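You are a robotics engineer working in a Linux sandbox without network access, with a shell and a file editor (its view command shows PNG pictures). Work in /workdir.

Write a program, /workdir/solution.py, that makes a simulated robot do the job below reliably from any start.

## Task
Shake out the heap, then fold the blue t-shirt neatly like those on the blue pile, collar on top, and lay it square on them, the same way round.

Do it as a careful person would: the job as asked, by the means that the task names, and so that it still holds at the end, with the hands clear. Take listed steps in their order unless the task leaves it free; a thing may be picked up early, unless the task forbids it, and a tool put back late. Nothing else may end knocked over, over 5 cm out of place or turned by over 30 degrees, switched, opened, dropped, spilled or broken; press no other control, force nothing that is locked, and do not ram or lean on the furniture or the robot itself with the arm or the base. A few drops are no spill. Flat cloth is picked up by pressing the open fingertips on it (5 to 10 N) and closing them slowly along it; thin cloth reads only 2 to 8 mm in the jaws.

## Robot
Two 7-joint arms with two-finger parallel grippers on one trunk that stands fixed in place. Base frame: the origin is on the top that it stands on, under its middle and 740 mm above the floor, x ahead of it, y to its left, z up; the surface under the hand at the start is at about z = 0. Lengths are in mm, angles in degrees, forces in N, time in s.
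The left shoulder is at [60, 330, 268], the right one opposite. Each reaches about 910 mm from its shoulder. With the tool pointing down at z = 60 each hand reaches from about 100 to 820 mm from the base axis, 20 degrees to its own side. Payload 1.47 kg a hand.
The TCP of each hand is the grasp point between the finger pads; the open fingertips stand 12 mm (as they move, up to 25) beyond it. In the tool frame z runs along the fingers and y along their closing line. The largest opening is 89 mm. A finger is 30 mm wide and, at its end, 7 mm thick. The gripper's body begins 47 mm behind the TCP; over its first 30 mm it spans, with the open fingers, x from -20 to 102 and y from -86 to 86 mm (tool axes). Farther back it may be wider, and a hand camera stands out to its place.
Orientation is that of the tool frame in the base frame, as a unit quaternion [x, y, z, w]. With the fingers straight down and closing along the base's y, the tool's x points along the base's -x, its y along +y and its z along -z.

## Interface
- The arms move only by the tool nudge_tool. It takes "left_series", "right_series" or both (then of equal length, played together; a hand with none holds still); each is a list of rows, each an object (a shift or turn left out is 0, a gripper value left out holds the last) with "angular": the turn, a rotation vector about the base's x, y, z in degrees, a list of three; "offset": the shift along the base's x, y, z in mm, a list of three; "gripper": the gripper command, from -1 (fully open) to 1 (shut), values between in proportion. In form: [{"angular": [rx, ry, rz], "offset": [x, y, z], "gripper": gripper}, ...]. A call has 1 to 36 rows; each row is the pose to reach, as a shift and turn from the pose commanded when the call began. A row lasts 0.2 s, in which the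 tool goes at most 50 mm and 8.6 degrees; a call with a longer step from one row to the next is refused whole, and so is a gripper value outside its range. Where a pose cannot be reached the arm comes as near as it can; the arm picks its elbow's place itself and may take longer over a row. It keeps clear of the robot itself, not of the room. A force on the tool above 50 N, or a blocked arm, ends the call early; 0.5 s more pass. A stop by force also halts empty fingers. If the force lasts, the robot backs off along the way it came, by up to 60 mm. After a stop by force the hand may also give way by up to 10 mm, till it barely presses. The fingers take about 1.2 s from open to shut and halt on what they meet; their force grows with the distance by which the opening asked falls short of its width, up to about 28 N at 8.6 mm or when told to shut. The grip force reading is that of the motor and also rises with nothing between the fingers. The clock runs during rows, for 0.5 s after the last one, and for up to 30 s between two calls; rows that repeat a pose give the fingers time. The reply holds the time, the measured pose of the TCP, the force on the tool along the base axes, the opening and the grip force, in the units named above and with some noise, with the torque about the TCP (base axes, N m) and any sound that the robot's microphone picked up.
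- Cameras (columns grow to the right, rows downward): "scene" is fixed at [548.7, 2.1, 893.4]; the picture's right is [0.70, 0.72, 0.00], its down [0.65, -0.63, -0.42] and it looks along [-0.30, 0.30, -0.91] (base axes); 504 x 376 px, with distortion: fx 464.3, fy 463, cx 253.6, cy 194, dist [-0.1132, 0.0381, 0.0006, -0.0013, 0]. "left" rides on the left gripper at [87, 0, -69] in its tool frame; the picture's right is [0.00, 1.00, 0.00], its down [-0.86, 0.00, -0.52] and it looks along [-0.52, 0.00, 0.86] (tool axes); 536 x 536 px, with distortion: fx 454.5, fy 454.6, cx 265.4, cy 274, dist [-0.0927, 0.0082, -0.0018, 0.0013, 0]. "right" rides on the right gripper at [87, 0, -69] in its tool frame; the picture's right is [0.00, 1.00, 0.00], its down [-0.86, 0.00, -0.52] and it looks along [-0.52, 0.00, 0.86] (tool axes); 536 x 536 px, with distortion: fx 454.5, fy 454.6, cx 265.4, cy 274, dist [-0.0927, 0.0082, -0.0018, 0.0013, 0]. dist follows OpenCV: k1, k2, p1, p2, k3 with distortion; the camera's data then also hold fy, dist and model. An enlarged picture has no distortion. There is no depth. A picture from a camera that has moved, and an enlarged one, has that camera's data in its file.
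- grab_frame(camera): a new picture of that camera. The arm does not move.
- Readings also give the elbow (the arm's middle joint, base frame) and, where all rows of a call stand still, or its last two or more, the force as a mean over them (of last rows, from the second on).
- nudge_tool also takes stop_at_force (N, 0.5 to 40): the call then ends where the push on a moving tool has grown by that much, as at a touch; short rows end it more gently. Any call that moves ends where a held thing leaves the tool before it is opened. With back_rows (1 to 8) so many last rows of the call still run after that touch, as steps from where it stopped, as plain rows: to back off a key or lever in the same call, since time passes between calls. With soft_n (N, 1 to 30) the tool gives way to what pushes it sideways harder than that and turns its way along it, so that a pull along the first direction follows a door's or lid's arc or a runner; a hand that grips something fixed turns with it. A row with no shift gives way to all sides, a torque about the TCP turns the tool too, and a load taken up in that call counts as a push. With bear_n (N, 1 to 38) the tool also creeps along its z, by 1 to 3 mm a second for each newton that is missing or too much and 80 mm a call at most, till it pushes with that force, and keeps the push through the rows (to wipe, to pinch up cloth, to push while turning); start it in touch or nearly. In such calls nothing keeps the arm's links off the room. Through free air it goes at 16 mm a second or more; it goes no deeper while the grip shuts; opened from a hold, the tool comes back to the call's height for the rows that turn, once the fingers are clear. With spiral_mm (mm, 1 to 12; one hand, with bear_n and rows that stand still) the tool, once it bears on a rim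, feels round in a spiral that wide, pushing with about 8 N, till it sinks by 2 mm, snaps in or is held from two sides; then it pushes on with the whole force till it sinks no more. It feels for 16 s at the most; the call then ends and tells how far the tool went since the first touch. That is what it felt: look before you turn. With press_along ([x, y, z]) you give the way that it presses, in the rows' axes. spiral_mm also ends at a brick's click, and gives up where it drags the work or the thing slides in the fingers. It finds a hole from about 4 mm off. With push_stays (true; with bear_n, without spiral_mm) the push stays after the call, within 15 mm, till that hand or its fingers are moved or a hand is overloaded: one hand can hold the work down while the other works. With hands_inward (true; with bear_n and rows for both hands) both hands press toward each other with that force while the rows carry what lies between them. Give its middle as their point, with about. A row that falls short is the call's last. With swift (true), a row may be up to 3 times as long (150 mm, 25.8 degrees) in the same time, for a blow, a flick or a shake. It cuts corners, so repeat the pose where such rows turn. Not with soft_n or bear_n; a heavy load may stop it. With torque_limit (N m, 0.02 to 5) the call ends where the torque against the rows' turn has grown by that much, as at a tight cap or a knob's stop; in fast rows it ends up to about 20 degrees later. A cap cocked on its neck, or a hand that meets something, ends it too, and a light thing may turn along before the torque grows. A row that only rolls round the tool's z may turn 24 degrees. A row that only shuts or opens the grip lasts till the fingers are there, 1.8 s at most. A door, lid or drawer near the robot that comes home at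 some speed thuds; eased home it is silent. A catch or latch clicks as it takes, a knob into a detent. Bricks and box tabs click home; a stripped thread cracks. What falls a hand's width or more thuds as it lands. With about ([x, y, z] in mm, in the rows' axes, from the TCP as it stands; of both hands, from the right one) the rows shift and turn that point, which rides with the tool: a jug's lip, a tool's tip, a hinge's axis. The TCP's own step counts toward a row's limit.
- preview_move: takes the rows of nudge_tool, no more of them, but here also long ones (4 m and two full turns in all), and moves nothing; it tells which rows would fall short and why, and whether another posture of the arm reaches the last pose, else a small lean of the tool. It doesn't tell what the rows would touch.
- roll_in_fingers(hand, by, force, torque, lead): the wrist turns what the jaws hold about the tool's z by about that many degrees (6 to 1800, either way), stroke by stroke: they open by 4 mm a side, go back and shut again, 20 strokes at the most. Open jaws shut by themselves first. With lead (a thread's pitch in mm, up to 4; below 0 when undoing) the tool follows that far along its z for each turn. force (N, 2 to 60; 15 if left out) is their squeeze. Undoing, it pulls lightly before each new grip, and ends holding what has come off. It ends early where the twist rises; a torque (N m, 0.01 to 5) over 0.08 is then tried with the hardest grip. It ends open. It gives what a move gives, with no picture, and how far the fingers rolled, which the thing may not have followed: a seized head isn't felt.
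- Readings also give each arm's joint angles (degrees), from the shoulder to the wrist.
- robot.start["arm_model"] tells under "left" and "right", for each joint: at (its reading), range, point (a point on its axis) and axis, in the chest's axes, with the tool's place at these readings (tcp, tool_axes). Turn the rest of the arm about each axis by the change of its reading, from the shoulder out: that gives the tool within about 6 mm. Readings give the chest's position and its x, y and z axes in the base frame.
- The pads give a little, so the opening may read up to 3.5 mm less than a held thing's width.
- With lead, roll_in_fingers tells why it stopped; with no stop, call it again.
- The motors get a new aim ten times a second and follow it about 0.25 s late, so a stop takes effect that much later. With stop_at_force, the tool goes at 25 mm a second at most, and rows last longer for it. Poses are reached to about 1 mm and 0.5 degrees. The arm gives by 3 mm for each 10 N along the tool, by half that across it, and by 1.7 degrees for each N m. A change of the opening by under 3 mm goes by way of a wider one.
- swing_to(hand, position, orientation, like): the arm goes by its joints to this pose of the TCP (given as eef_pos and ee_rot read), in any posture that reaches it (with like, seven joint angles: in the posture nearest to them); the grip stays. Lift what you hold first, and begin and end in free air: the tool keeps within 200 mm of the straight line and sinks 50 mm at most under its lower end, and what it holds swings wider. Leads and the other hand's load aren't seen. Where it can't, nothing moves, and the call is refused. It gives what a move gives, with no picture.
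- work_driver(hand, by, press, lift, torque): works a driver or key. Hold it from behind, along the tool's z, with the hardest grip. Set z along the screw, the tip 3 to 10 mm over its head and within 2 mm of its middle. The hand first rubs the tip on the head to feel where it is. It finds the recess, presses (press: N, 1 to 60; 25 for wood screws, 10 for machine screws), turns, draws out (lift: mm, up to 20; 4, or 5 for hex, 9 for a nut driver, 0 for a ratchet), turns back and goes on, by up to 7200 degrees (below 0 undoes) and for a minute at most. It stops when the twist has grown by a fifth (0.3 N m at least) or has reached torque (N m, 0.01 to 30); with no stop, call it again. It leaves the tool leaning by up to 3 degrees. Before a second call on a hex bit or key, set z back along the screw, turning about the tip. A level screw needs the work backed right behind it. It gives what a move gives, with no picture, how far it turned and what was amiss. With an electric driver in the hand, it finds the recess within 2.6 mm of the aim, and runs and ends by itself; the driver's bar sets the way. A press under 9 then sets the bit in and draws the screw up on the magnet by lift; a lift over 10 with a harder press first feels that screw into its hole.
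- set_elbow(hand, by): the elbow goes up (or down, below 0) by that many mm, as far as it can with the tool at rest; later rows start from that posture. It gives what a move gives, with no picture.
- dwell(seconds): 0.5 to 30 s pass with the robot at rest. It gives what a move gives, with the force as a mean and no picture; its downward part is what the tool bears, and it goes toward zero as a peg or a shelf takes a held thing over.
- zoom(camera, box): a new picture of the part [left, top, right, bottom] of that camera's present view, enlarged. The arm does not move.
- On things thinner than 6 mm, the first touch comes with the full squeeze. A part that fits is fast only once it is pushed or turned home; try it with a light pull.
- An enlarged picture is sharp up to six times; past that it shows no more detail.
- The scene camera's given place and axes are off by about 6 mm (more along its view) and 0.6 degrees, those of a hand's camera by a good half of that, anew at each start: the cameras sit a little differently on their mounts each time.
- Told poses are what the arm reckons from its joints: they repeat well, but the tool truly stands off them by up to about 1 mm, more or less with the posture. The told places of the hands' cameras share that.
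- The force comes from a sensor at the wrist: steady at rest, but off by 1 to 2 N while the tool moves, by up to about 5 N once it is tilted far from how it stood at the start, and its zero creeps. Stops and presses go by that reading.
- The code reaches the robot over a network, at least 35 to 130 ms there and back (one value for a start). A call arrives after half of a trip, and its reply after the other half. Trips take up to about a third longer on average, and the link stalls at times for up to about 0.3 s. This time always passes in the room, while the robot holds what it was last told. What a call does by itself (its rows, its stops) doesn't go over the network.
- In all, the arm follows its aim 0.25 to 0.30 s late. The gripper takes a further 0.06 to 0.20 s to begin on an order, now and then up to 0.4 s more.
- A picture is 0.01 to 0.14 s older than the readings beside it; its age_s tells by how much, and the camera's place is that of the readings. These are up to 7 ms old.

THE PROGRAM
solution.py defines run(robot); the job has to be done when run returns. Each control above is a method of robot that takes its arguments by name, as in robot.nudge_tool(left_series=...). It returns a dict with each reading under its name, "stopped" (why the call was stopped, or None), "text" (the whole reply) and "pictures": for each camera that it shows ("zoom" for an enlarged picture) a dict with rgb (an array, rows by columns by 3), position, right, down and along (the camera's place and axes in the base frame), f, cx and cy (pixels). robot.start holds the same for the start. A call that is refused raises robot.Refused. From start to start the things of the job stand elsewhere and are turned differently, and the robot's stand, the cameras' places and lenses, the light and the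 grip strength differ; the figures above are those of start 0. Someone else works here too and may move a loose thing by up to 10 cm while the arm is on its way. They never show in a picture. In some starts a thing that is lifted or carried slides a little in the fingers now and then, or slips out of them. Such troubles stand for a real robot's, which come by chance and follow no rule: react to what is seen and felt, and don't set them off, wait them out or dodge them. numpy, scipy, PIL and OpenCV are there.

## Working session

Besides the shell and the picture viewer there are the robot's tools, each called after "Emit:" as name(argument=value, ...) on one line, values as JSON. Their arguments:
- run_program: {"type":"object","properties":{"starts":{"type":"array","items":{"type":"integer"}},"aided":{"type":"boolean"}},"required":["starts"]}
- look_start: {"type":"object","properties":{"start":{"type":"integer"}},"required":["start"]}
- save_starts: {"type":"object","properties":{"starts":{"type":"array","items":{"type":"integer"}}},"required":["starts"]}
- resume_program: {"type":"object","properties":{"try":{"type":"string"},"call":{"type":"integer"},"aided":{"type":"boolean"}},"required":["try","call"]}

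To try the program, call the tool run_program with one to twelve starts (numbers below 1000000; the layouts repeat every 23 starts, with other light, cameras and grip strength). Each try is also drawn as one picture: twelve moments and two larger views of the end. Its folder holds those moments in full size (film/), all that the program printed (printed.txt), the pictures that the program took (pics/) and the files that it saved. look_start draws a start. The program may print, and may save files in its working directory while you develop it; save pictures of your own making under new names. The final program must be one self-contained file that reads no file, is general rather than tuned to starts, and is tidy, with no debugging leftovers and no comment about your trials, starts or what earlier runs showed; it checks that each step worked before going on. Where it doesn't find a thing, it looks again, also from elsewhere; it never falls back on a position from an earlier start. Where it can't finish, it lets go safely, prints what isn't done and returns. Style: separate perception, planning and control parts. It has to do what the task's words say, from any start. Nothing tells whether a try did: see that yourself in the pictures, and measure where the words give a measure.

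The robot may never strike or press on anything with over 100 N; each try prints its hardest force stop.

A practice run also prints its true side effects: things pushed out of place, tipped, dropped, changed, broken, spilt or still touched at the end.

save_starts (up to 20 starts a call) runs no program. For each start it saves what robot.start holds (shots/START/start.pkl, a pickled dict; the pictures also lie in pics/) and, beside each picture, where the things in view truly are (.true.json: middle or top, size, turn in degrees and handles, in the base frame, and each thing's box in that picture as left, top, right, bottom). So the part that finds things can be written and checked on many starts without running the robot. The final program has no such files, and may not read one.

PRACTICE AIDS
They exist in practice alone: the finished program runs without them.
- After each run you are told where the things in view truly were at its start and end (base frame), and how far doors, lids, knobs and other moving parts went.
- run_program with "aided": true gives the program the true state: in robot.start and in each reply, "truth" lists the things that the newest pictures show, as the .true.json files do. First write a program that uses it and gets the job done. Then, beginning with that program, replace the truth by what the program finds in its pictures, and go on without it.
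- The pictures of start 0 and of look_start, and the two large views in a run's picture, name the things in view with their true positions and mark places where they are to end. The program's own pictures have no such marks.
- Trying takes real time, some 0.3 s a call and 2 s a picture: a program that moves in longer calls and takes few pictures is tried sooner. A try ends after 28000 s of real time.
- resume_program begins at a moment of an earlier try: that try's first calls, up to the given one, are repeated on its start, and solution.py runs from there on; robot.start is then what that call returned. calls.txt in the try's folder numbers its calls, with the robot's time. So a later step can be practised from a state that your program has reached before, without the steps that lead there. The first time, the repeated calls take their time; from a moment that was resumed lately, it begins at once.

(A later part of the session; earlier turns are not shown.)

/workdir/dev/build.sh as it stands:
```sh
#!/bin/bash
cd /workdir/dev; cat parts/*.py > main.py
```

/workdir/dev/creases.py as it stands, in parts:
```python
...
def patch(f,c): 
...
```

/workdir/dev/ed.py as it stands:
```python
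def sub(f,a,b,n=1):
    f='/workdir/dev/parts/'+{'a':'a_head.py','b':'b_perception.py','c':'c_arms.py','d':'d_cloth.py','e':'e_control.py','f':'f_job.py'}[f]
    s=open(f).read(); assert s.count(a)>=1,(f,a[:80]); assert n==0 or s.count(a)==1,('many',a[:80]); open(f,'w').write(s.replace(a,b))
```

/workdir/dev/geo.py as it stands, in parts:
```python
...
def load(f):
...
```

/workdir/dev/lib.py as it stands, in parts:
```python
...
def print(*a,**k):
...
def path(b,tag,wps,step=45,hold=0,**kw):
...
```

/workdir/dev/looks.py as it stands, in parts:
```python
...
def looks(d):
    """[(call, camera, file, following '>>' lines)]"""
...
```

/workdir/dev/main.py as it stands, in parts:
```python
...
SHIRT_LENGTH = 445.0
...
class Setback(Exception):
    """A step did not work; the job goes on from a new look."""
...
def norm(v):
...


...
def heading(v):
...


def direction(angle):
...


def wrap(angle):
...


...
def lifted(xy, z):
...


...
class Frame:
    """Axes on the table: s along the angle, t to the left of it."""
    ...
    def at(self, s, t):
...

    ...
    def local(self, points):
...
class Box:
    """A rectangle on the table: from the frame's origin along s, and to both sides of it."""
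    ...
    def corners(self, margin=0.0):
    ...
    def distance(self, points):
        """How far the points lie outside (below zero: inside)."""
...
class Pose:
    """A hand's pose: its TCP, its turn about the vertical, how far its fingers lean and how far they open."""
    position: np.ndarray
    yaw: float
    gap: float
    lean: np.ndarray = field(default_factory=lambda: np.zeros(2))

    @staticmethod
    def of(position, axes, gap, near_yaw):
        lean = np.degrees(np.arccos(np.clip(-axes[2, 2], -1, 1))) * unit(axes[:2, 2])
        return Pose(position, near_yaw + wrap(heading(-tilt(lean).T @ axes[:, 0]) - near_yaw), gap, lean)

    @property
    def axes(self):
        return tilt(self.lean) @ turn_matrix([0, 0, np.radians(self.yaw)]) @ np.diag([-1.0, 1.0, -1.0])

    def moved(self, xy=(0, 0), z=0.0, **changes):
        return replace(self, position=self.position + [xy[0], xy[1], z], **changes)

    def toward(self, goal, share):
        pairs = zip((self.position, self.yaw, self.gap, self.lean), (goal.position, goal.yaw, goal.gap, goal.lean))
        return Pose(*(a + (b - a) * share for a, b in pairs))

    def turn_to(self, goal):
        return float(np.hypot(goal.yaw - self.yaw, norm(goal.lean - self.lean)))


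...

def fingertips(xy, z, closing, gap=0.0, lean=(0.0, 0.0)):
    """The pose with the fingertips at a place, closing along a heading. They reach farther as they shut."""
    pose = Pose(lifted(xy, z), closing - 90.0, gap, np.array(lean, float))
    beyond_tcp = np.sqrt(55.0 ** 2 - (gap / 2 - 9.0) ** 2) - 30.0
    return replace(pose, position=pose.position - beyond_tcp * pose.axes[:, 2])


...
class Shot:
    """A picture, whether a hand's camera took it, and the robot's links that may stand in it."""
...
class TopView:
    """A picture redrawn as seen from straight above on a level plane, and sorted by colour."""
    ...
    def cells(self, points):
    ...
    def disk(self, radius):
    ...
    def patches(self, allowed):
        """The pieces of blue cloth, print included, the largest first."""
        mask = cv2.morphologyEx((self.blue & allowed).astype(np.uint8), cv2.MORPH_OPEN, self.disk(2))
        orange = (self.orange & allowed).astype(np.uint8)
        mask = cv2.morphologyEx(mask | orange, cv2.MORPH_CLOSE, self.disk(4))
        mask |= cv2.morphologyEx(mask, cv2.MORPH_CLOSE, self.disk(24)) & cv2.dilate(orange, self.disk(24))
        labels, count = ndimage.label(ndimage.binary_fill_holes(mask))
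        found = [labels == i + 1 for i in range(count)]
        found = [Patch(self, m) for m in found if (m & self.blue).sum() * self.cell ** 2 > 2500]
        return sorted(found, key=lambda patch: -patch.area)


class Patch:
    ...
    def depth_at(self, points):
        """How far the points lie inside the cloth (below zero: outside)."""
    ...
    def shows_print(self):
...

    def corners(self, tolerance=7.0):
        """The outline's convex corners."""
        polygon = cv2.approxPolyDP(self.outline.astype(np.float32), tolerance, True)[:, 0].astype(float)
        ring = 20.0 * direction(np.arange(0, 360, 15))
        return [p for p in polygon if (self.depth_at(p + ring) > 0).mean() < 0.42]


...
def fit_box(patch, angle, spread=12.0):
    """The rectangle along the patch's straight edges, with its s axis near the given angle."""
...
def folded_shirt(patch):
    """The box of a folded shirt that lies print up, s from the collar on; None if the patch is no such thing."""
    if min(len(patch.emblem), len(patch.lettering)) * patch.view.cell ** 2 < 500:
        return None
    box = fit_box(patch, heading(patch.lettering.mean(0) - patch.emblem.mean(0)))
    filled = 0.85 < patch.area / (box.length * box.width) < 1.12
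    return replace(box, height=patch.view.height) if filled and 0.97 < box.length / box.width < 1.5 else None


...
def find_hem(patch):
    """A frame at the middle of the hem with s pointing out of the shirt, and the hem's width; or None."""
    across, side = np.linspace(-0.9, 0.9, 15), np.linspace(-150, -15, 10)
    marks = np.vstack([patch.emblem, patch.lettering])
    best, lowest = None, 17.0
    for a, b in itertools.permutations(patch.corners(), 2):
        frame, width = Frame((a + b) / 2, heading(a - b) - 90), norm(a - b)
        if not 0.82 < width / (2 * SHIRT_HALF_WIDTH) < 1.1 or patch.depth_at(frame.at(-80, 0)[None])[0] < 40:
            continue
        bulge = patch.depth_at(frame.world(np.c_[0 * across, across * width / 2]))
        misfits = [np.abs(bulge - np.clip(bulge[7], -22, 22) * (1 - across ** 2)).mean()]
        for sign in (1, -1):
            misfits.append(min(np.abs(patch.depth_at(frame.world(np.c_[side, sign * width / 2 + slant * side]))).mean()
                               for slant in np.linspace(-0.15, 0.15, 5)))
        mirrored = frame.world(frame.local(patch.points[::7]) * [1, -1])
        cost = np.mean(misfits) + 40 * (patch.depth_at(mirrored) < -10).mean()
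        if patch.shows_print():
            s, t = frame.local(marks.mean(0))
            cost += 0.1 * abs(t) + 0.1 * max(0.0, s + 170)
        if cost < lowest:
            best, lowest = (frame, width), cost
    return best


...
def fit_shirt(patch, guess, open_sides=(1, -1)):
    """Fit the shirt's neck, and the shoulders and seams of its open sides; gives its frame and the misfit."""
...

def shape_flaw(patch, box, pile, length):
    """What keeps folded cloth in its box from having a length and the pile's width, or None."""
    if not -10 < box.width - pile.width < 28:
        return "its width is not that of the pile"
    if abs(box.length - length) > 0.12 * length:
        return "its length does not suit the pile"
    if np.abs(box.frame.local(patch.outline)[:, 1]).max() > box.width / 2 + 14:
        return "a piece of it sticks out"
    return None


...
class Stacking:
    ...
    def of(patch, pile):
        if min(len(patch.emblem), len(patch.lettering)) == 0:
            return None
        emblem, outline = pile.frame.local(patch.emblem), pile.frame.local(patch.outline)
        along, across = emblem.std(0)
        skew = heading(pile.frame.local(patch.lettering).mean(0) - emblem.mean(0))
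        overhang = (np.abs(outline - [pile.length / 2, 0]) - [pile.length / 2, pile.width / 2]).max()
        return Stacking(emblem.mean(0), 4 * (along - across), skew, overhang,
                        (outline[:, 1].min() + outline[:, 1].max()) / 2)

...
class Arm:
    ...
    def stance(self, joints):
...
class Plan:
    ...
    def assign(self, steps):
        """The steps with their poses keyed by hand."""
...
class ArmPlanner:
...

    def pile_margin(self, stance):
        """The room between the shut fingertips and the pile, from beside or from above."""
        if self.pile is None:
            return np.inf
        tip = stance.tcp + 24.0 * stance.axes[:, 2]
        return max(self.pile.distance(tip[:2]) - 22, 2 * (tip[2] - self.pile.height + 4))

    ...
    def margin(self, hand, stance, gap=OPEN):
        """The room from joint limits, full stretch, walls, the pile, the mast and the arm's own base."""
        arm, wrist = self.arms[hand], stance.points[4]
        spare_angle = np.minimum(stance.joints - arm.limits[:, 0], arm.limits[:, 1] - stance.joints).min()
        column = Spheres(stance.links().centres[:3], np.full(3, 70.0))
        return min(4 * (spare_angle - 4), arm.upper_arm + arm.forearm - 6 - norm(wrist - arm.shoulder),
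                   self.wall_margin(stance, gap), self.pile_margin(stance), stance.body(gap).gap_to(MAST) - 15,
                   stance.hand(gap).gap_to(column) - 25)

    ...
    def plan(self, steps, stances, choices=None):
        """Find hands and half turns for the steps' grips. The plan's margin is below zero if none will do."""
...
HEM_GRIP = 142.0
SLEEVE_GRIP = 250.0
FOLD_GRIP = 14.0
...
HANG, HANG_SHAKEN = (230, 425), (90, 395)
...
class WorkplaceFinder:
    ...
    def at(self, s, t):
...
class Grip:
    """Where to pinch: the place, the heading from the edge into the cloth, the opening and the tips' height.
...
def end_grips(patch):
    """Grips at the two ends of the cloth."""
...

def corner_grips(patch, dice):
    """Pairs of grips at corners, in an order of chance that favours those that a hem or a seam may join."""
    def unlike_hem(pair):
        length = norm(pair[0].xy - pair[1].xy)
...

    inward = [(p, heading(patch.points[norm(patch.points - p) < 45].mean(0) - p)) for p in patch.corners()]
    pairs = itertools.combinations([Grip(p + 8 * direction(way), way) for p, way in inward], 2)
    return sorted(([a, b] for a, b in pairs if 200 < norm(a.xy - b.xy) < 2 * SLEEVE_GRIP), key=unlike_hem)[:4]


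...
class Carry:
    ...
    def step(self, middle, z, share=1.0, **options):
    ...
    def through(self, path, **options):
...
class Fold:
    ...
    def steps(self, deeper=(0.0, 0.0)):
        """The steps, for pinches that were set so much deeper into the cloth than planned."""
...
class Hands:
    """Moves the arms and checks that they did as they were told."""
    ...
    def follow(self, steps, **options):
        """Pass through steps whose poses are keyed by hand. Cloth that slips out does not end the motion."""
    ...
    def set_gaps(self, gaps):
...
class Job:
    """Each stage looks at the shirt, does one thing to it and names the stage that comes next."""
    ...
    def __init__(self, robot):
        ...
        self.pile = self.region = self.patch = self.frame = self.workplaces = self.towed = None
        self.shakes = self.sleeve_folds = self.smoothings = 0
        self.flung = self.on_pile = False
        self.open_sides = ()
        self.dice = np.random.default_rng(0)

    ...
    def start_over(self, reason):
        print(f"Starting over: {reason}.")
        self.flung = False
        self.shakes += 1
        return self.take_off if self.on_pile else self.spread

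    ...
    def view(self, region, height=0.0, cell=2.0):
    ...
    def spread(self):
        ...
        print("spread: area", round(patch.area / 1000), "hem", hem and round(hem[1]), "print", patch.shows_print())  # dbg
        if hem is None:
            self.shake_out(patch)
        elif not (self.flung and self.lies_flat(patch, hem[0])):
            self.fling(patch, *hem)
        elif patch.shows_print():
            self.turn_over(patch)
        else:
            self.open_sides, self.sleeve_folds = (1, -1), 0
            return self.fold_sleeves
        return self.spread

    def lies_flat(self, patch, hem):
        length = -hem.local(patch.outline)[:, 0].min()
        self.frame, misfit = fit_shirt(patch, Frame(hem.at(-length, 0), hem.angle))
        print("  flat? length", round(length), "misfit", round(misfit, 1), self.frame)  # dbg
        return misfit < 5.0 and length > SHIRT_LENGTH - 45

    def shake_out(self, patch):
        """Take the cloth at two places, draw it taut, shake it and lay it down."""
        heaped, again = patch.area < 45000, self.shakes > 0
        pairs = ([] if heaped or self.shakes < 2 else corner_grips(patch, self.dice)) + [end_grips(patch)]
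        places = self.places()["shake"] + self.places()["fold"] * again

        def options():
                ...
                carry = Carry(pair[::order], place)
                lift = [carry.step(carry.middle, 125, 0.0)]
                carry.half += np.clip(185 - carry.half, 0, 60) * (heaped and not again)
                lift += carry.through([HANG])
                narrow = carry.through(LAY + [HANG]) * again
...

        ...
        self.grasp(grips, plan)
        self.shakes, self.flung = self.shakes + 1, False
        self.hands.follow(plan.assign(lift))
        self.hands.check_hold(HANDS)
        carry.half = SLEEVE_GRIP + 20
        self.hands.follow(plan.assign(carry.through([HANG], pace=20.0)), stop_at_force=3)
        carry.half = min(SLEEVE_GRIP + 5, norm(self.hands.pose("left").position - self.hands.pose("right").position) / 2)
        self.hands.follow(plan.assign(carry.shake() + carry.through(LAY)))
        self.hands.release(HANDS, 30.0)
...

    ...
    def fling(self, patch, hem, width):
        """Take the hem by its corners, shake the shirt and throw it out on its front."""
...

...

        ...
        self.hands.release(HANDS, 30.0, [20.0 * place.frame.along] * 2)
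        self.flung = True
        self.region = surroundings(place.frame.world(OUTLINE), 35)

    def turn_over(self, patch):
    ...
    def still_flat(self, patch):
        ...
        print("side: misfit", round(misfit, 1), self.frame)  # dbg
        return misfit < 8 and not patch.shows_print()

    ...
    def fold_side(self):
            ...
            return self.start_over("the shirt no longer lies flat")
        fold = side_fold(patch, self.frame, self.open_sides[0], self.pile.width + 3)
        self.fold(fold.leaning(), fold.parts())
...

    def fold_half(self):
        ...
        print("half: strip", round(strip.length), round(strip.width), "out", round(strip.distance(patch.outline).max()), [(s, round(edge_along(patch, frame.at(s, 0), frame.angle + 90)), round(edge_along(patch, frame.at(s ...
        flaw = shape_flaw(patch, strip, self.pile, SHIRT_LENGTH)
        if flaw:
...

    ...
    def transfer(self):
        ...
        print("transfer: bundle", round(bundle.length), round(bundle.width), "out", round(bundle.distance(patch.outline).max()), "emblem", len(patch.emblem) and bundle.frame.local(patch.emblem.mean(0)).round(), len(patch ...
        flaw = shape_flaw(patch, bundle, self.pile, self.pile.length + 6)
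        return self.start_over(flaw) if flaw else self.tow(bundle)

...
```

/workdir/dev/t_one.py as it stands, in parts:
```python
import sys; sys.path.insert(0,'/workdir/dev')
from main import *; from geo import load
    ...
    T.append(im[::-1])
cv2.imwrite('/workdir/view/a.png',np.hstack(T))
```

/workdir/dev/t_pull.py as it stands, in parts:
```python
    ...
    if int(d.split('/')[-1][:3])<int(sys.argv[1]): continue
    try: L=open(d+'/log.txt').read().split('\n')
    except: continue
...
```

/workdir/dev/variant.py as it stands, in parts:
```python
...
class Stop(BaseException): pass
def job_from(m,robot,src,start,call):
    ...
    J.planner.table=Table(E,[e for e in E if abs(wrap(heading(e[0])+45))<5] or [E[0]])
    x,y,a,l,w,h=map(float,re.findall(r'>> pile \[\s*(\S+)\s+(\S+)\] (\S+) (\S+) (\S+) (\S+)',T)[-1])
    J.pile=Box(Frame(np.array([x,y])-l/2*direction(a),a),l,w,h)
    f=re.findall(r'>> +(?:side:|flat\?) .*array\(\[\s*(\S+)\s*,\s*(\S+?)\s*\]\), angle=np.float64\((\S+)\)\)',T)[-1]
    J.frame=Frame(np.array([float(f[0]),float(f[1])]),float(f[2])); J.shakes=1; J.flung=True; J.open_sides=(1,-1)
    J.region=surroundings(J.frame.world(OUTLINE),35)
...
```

```bash
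cd /workdir/dev; cat > t_hem.py <<'EOF'
import sys,glob,re; sys.path.insert(0,'/workdir/dev')
from main import *; from geo import load; from looks import looks
T=[]; lo=int(sys.argv[1]); only=len(sys.argv)>2
for d in sorted(glob.glob('/workdir/runs/039*')+glob.glob('/workdir/runs/04[3-9]*')):
    G=open(d+'/log.txt').read(); m=re.findall(r'>> pile \[\s*(\S+)\s+(\S+)\] (\S+) (\S+) (\S+) (\S+)',G)
    if not m: continue
    x,y,a,l,w,h=map(float,m[0]); pile=Box(Frame(np.array([x,y])-l/2*direction(a),a),l,w,h)
    for c,cam,f,tx in looks(d):
        s=[t for t in tx if t.startswith('spread')]
        if not s or not f or int(s[0].split()[2])<lo or (only and 'None' not in s[0]): continue
        p=load(f); v=TopView(Shot(p,True),p['position'][:2],420,4.,2.0); ps=v.patches(pile.distance(v.xy)>18)
        if not ps: continue
        pa=ps[0]; im=v.rgb.astype(np.uint8)[:,:,::-1].copy(); P=lambda q:v.cells(q).round().astype(np.int32)
        cv2.polylines(im,[P(pa.outline)],True,(255,0,255)); hm=find_hem(pa)
        for q in pa.corners(): cv2.circle(im,tuple(P(q)),4,(0,255,255),1)
        if hm: cv2.line(im,tuple(P(hm[0].at(0,hm[1]/2))),tuple(P(hm[0].at(0,-hm[1]/2))),(0,0,255),3)
        c0=P(pa.centre); im=cv2.getRectSubPix(im,(320,320),(float(c0[0]),float(c0[1])))[::-1]; im=cv2.resize(im,(210,210),interpolation=cv2.INTER_AREA)
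        cv2.putText(im,f'{d[-4:]} #{c} {pa.area/1000:.0f}',(2,14),0,.5,(0,0,0),1,16); T.append(im)
while len(T)%7: T.append(T[0]*0)
cv2.imwrite('/workdir/view/a.png',np.vstack([np.hstack(T[i:i+7]) for i in range(0,len(T),7)]))
EOF
python3 t_hem.py 78 none
```

```text
(no output)
```

View /workdir/view/a.png

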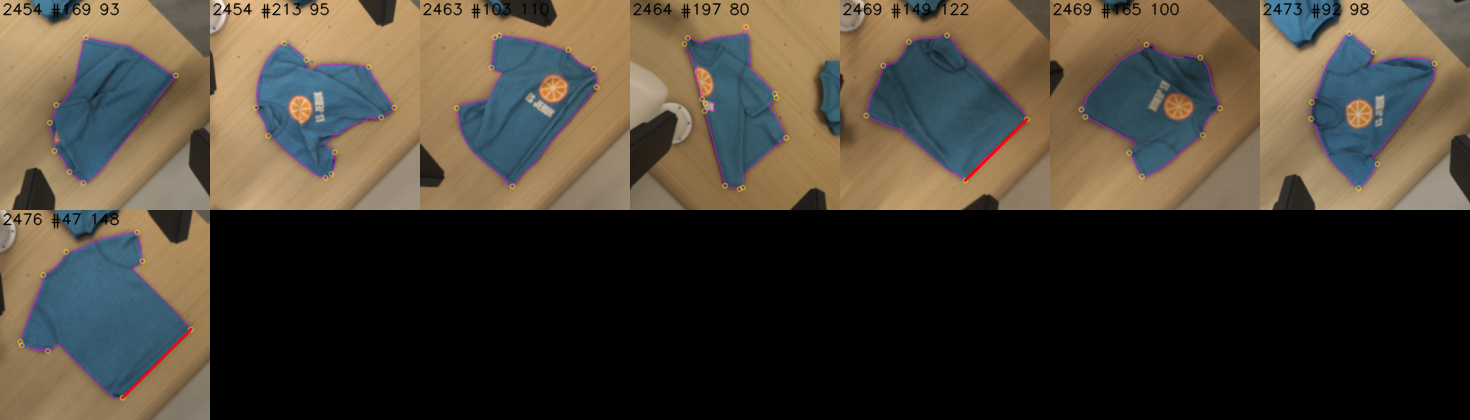

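```bash
cd /workdir/dev; cat > /tmp/e3.py <<'EOF'
from ed import sub
# tip length
sub('a','''def fingertips(xy, z, closing, gap=0.0, lean=(0.0, 0.0)):
    """The pose with the fingertips at a place, closing along a heading. They reach farther as they shut."""
    pose = Pose(lifted(xy, z), closing - 90.0, gap, np.array(lean, float))
    beyond_tcp = np.sqrt(55.0 ** 2 - (gap / 2 - 9.0) ** 2) - 30.0
    return replace(pose, position=pose.position - beyond_tcp * pose.axes[:, 2])
''','''def tips_beyond_tcp(gap):
    """The fingertips reach farther as they shut."""
    return np.sqrt(55.0 ** 2 - (gap / 2 - 9.0) ** 2) - 30.0


def fingertips(xy, z, closing, gap=0.0, lean=(0.0, 0.0)):
    """The pose with the fingertips at a place, closing along a heading."""
    pose = Pose(lifted(xy, z), closing - 90.0, gap, np.array(lean, float))
    return replace(pose, position=pose.position - tips_beyond_tcp(gap) * pose.axes[:, 2])
''')
sub('c','''    def pile_margin(self, stance):
        """The room between the shut fingertips and the pile, from beside or from above."""''','''    def pile_margin(self, stance, gap):
        """The room between the fingertips and the pile, from beside or from above."""''')
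sub('c','''stance.tcp + 24.0 * stance.axes[:, 2]''','''stance.tcp + tips_beyond_tcp(gap) * stance.axes[:, 2]''')
sub('c','''self.pile_margin(stance), stance''','''self.pile_margin(stance, gap), stance''')
# flecks
sub('b','''        orange = (self.orange & allowed).astype(np.uint8)
''','''        orange = cv2.morphologyEx((self.orange & allowed).astype(np.uint8), cv2.MORPH_OPEN, self.disk(4))
''')
sub('b','''        labels, count = ndimage.label(ndimage.binary_fill_holes(mask))
''','''        mask = cv2.morphologyEx(ndimage.binary_fill_holes(mask).astype(np.uint8), cv2.MORPH_OPEN, self.disk(4))
        labels, count = ndimage.label(mask)
''')
sub('b','''    def corners(self, tolerance=7.0):
        """The outline's convex corners."""
        polygon = cv2.approxPolyDP(self.outline.astype(np.float32), tolerance, True)[:, 0].astype(float)
        ring = 20.0 * direction(np.arange(0, 360, 15))
        return [p for p in polygon if (self.depth_at(p + ring) > 0).mean() < 0.42]
''','''    def corners(self):
        """The outline's convex corners: where the least of a ring round it lies on the cloth."""
        ring = 24.0 * direction(np.arange(0, 360, 10))
        covered = np.clip(0.5 + self.depth_at(self.outline[:, None] + ring) / 6, 0, 1).mean(1)
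        sharpest = covered == ndimage.minimum_filter1d(covered, int(50 / self.view.cell), mode="wrap")
        return self.outline[sharpest & (covered < 0.43)]

    def print_frame(self):
        """A frame at the emblem with s toward the hem, or None if the print does not show in full."""
        if min(len(self.emblem), len(self.lettering)) * self.view.cell ** 2 < 500:
            return None
        return Frame(self.emblem.mean(0), heading(self.lettering.mean(0) - self.emblem.mean(0)))
''')
sub('b','''    if min(len(patch.emblem), len(patch.lettering)) * patch.view.cell ** 2 < 500:
        return None
    box = fit_box(patch, heading(patch.lettering.mean(0) - patch.emblem.mean(0)))
''','''    if patch.print_frame() is None:
        return None
    box = fit_box(patch, patch.print_frame().angle)
''')
sub('b','''    for a, b in itertools.permutations(patch.corners(), 2):''','''    for a, b in itertools.permutations(patch.corners() if patch.area > 78000 else [], 2):''')
sub('b','''        if min(len(patch.emblem), len(patch.lettering)) == 0:
            return None
''','''        if patch.print_frame() is None:
            return None
''')
sub('b','''        skew = heading(pile.frame.local(patch.lettering).mean(0) - emblem.mean(0))
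''','''        skew = wrap(patch.print_frame().angle - pile.frame.angle)
''')
sub('b','''def shape_flaw(patch, box, pile, length):
    """What keeps folded cloth in its box from having a length and the pile's width, or None."""
    if not -10 < box.width - pile.width < 28:''','''def shape_flaw(patch, box, length, width):
    """What keeps folded cloth in its box from having a length and a width, or None."""
    if abs(box.width - width) > 26:''')
sub('b','''> box.width / 2 + 14:''','''> box.width / 2 + 18:''')
sub('f','''shape_flaw(patch, strip, self.pile, SHIRT_LENGTH)''','''shape_flaw(patch, strip, SHIRT_LENGTH, self.pile.width + 4)''')
sub('f','''shape_flaw(patch, bundle, self.pile, self.pile.length + 6)''','''shape_flaw(patch, bundle, self.pile.length + 6, self.pile.width + 11)''')
sub('f','''self.open_sides[0], self.pile.width + 3)''','''self.open_sides[0], self.pile.width + 9)''')
# spreading
sub('d','''    inward = [(p, heading(patch.points[norm(patch.points - p) < 45].mean(0) - p)) for p in patch.corners()]
    pairs = itertools.combinations([Grip(p + 8 * direction(way), way) for p, way in inward], 2)
    return sorted(([a, b] for a, b in pairs if 200 < norm(a.xy - b.xy) < 2 * SLEEVE_GRIP), key=unlike_hem)[:4]
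''','''    pairs = itertools.combinations([edge_grip(patch, corner) for corner in patch.corners()], 2)
    return sorted(([a, b] for a, b in pairs if 140 < norm(a.xy - b.xy) < 2 * SLEEVE_GRIP), key=unlike_hem)[:4]


def shoulder_grips(patch, chest):
    """Grips at the outermost points on both sides of a frame on the chest."""
    s, t = chest.local(patch.outline).T
    return [edge_grip(patch, patch.outline[np.argmax(side * t - 2 * np.maximum(0, np.abs(s + 15) - 30))]) for side in (1, -1)]
''')
sub('d','''def corner_grips(''','''def edge_grip(patch, point):
    inward = heading(patch.points[norm(patch.points - point) < 45].mean(0) - point)
    return Grip(point + 8 * direction(inward), inward)


def corner_grips(''')
sub('f','''        self.shakes = self.sleeve_folds = self.smoothings = 0
        self.flung = self.on_pile = False
''','''        self.shakes = self.sleeve_folds = self.smoothings = 0
        self.on_pile = False
        self.areas_flung = []
''')
sub('f','''        self.flung = False
        self.shakes += 1
''','''        self.shakes, self.areas_flung = self.shakes + 1, []
''')
sub('f','''        if hem is None:
            self.shake_out(patch)
        elif not (self.flung and self.lies_flat(patch, hem[0])):
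            self.fling(patch, *hem)
        elif patch.shows_print():
            self.turn_over(patch)
        else:
            self.open_sides, self.sleeve_folds = (1, -1), 0
            return self.fold_sleeves
        return self.spread

    def lies_flat(self, patch, hem):
        length = -hem.local(patch.outline)[:, 0].min()
        self.frame, misfit = fit_shirt(patch, Frame(hem.at(-length, 0), hem.angle))
        print("  flat? length", round(length), "misfit", round(misfit, 1), self.frame)  # dbg
        return misfit < 5.0 and length > SHIRT_LENGTH - 45

    def shake_out(self, patch):
        """Take the cloth at two places, draw it taut, shake it and lay it down."""
        heaped, again = patch.area < 45000, self.shakes > 0
        pairs = ([] if heaped or self.shakes < 2 else corner_grips(patch, self.dice)) + [end_grips(patch)]
''','''        if self.areas_flung and self.lies_flat(patch):
            if not patch.shows_print():
                self.open_sides, self.sleeve_folds = (1, -1), 0
                return self.fold_sleeves
            self.turn_over(patch)
        elif hem is None:
            self.shake_out(patch, patch.print_frame())
        elif patch.area < max(self.areas_flung, default=0) + 4000:
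            self.shake_out(patch, Frame(hem[0].at(-320, 0), hem[0].angle))
        else:
            self.fling(patch, *hem)
        return self.spread

    def lies_flat(self, patch):
        self.frame, misfit = fit_shirt(patch, self.frame)
        length = self.frame.local(patch.outline)[:, 0].max()
        print("  flat? length", round(length), "misfit", round(misfit, 1), self.frame)  # dbg
        return misfit < 6.5 and length > SHIRT_LENGTH - 45 and patch.area > 122000

    def shake_out(self, patch, chest=None):
        """Take the cloth at two places, draw it taut, shake it and lay it down."""
        heaped, again = patch.area < 45000, self.shakes > 0
        pairs = ([] if heaped or not again else corner_grips(patch, self.dice)) + [end_grips(patch)]
        if chest and patch.area > 78000 and self.dice.uniform() < 0.8:
            pairs.insert(0, shoulder_grips(patch, chest))
''')
sub('f','''                lift = [carry.step(carry.middle, 125, 0.0)]
                carry.half += np.clip(185 - carry.half, 0, 60) * (heaped and not again)
''','''                carry.half -= 8 * (not heaped)
                lift = [carry.step(carry.middle, 125, 0.0)]
                carry.half += np.clip(185 - carry.half, 0, 60) * (heaped and not again)
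''')
sub('f','''        self.shakes, self.flung = self.shakes + 1, False
''','''        self.shakes, self.areas_flung = self.shakes + 1, []
''')
sub('f','''        carry.half = SLEEVE_GRIP + 20
        self.hands.follow(plan.assign(carry.through([HANG], pace=20.0)), stop_at_force=3)
        carry.half = min(SLEEVE_GRIP + 5, norm(self.hands.pose("left").position - self.hands.pose("right").position) / 2)
''','''        self.hands.follow(plan.assign(carry.through([HANG], pace=20.0)), stop_at_force=2.7)
        carry.half = norm(self.hands.pose("left").position - self.hands.pose("right").position) / 2
''')
sub('d','SLEEVE_GRIP = 250.0','SLEEVE_GRIP = 244.0')
sub('f','''        self.flung = True
''','''        self.frame = place.frame
        self.areas_flung.append(patch.area)
''')
sub('f','''        self.flung = False
        self.hands.follow(plan.assign(turning''','''        self.areas_flung = []
        self.hands.follow(plan.assign(turning''')
sub('f','''return misfit < 8 and not''','''return misfit < 9 and not''')
EOF
PYTHONPATH=. python3 /tmp/e3.py && ./build.sh && grep -n "flung\b" main.py; python3 t_hem.py 78; sed -i 's/J.flung=True/J.areas_flung=[95000]/' variant.py
```

```text
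1403:        self.areas_flung = []
1424:        self.shakes, self.areas_flung = self.shakes + 1, []
1618:        if self.areas_flung and self.lies_flat(patch):
1625:        elif patch.area < max(self.areas_flung, default=0) + 4000:
1663:        self.shakes, self.areas_flung = self.shakes + 1, []
1716:        self.areas_flung.append(patch.area)
1726:        self.areas_flung = []
```

View /workdir/view/a.png

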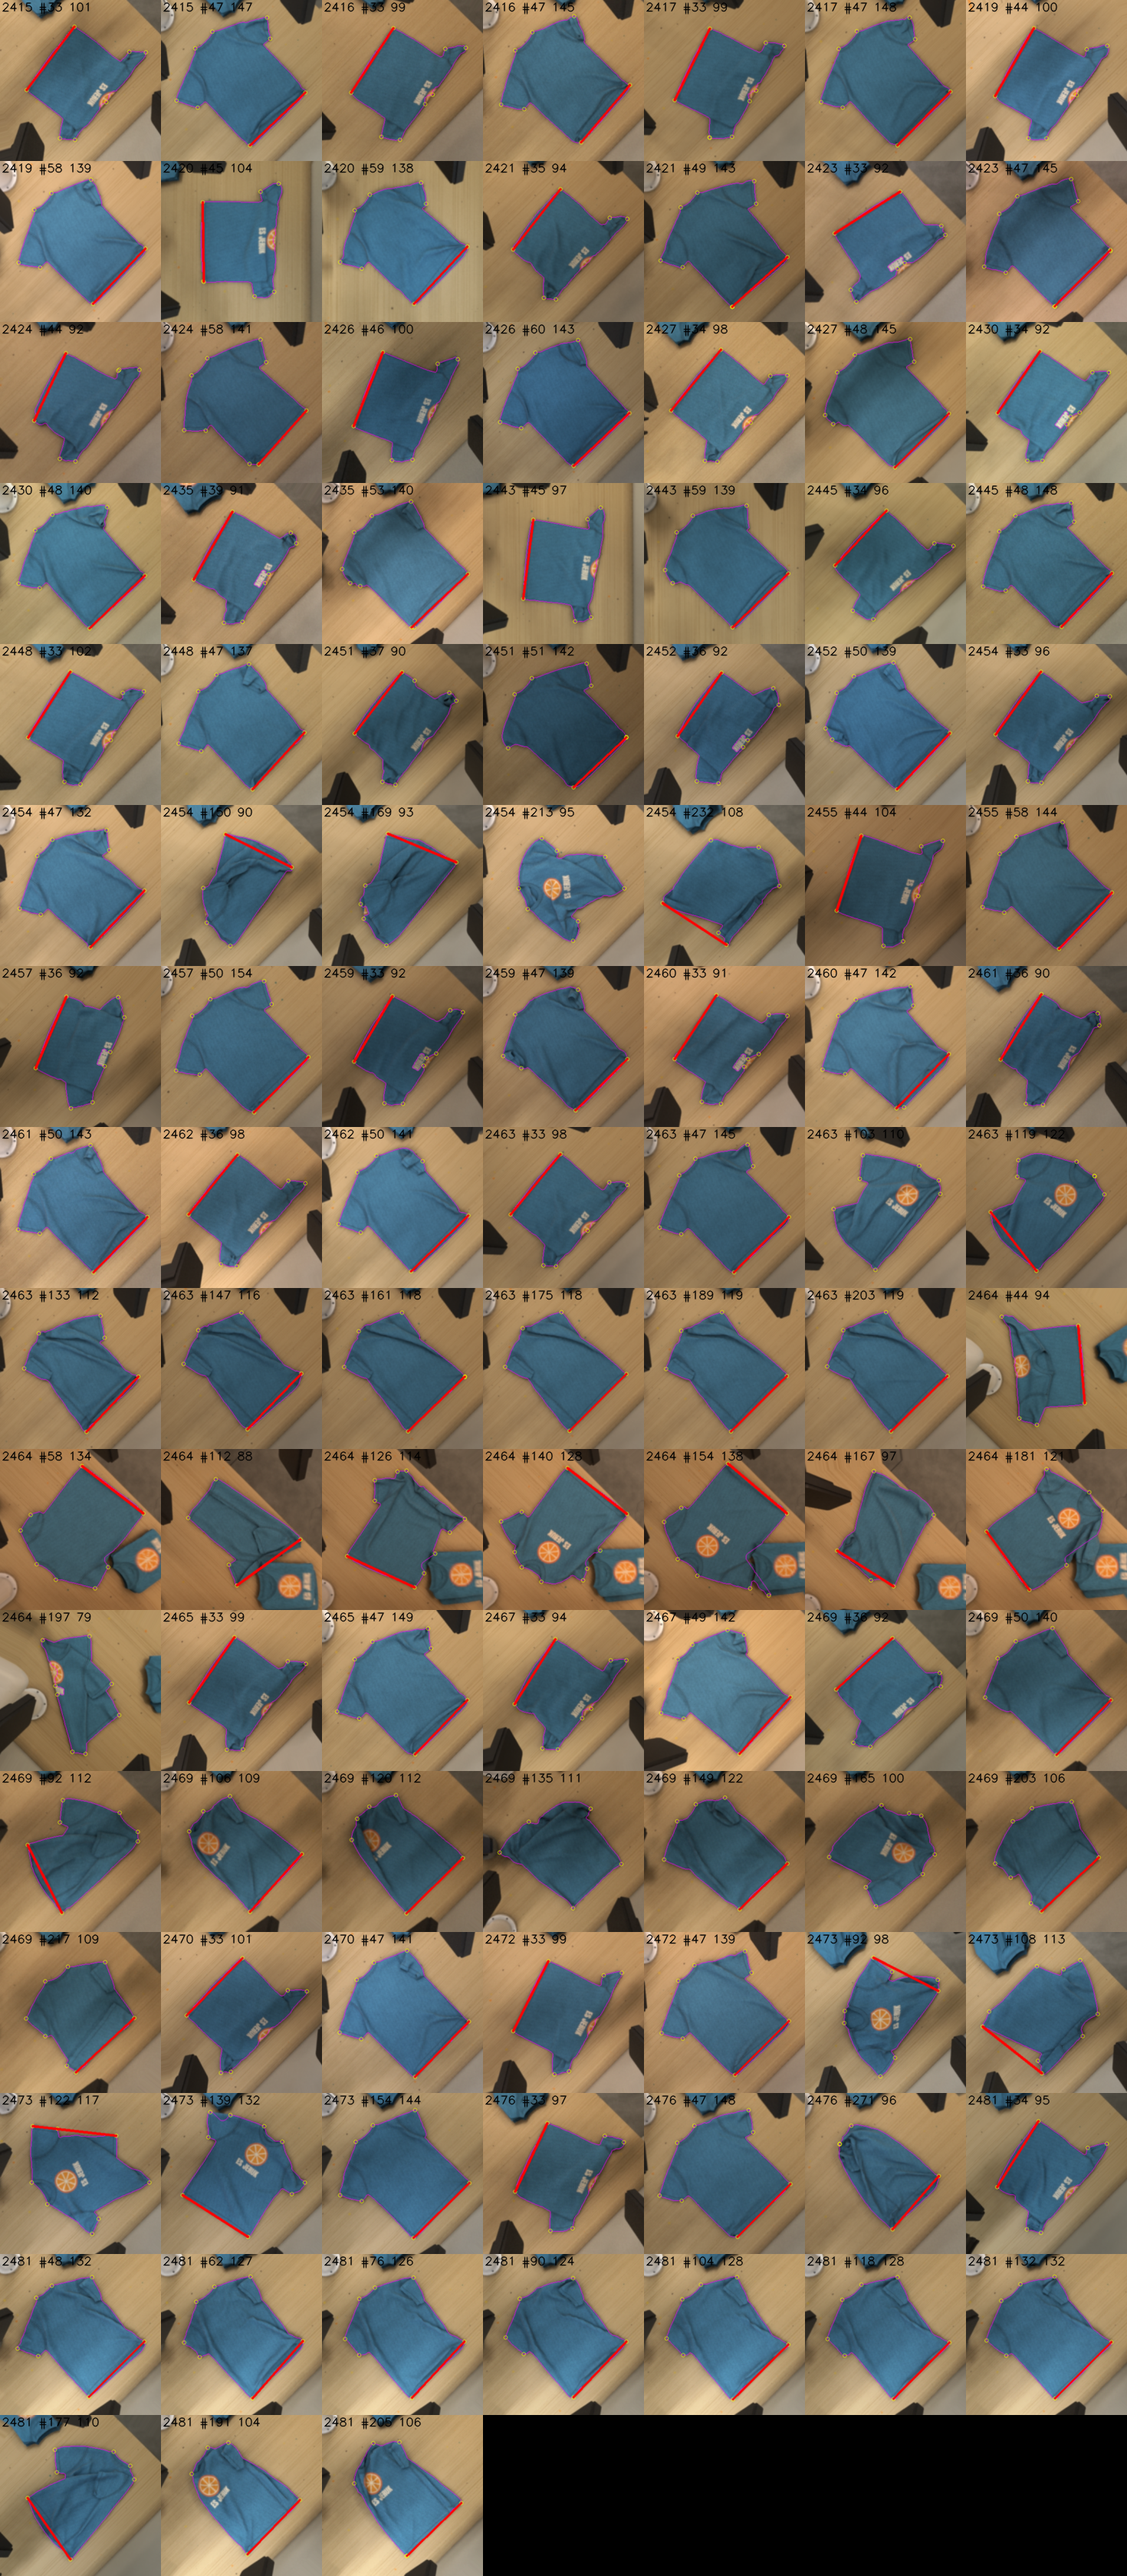

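```bash
cd /workdir/runs; for d in 044_*; do e=$(stat -c %Y $d/log.txt); t=$(grep -o "^#[0-9]* \[[0-9]*\]" $d/log.txt | tail -1 | sed 's/.*\[//;s/\]//'); echo "$d start $(date -u -d @$((e-t)) +%H:%M) end $(date -u -d @$e +%H:%M) dur $t"; done
```

```text
044_start2461 start 22:06 end 22:32 dur 1548
044_start2462 start 22:05 end 22:33 dur 1688
044_start2463 start 22:06 end 22:45 dur 2353
044_start2464 start 22:06 end 22:52 dur 2730
044_start2465 start 22:06 end 22:30 dur 1451
044_start2467 start 22:05 end 22:32 dur 1590
044_start2469 start 22:05 end 22:51 dur 2757
044_start2470 start 22:05 end 22:30 dur 1482
044_start2472 start 22:05 end 22:31 dur 1527
044_start2473 start 22:05 end 22:47 dur 2531
044_start2476 start 22:06 end 22:58 dur 3136
044_start2481 start 22:06 end 22:46 dur 2401
```

```bash
cd /workdir/dev; cat > /tmp/e4.py <<'EOF'
from ed import sub
sub('b','''            cost += 0.1 * abs(t) + 0.1 * max(0.0, s + 170)
''','''            cost += 0.1 * abs(t) + 0.1 * max(0.0, s + 170)
        if chest is not None:
            cost += 0.3 * max(0.0, abs(wrap(chest.angle - frame.angle)) - 30)
''')
sub('b','''    marks = np.vstack([patch.emblem, patch.lettering])
''','''    marks, chest = np.vstack([patch.emblem, patch.lettering]), patch.print_frame()
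''')
EOF
PYTHONPATH=. python3 /tmp/e4.py; ./build.sh
cat > vary.py <<'EOF'
import time,numpy as np,variant
KIND={2485:'drop1',2490:'drop1',2493:'dropfling',2495:'strip',2497:'strip',2498:'off',2503:'faceup',2505:'towslip'}
def vary(m,start,log):
    kind=KIND.get(start); log('variant',kind); m.Job.ROUNDS=40; T0=time.time(); once=[True]
    def first():
        r=once[0]; once[0]=False; return r
    osp=m.Job.spread
    def spread(s):
        if time.time()-T0>2700: raise variant.Stop()
        return osp(s)
    m.Job.spread=spread
    of=m.Hands.follow
    def follow(s,steps,**o):
        if kind=='drop1' and steps and steps[0].swift and first():
            h='right' if start%2 else 'left'; s.set_gaps({h:30.}); s.set_gaps({h:0.})
        if kind=='dropfling' and steps and all(x.swift for x in steps) and first():
            s.set_gaps({'left':30.}); s.set_gaps({'left':0.}); raise m.Setback('induced slip')
        if kind=='towslip' and len(steps)>6 and len(steps[0].poses)==1 and steps[0].pace==28 and first():
            of(s,steps[:-2]); h=list(steps[0].poses)[0]; s.set_gaps({h:30.}); s.set_gaps({h:0.}); raise m.Setback('induced slip')
        return of(s,steps,**o)
    m.Hands.follow=follow
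    oh=m.Job.fold_half
    m.Job.fold_half=lambda s: s.start_over('induced') if kind=='strip' and first() else oh(s)
    oi=m.Job.inspect
    m.Job.inspect=lambda s: s.start_over('induced') if kind=='off' and first() else oi(s)
    ofl=m.Job.fling
    def fling(s,patch,hem,w):
        if kind=='faceup' and first(): patch.shows_print=lambda:False
        return ofl(s,patch,hem,w)
    m.Job.fling=fling
EOF
(python3 sim.py 2 0 3 5 17 > /tmp/s1.txt & python3 sim.py 2 8 15 19 20 > /tmp/s2.txt; wait; cat /tmp/s1.txt /tmp/s2.txt | cut -c1-260); for s in 2485 2486 2487 2490 2492 2493 2495 2497 2498 2503 2504 2505; do echo -n "$((s%23)) "; done
```

```text
L0 s2 True 16s t164 min19 survey spread SHAKEu spread FLING spread sleeves sleeves side side half transfer inspect
L3 s2 True 59s t235 min-10 survey spread [none] spread SHAKEu spread [none] FLING spread [-6] OVER spread FLING spread sleeves sleeves side [none] side half transfer inspect
L5 s2 True 34s t200 min6 survey spread [none] spread SHAKEu spread FLING spread sleeves sleeves side side half transfer inspect
L17 s2 True 22s t176 min18 survey spread [none] spread SHAKEu spread FLING spread sleeves sleeves side side half transfer inspect
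L8 s2 True 18s t166 min9 survey spread SHAKEu spread FLING spread sleeves sleeves side side half transfer inspect
L15 s2 True 18s t168 min10 survey spread SHAKEu spread FLING spread sleeves sleeves side side half transfer inspect
L19 s2 True 19s t162 min17 survey spread SHAKEu spread FLING spread sleeves sleeves side side half transfer inspect
L20 s2 True 17s t173 min10 survey spread SHAKEu spread FLING spread sleeves sleeves side side half transfer inspect
1 2 3 6 8 9 11 13 14 19 20 21 
```

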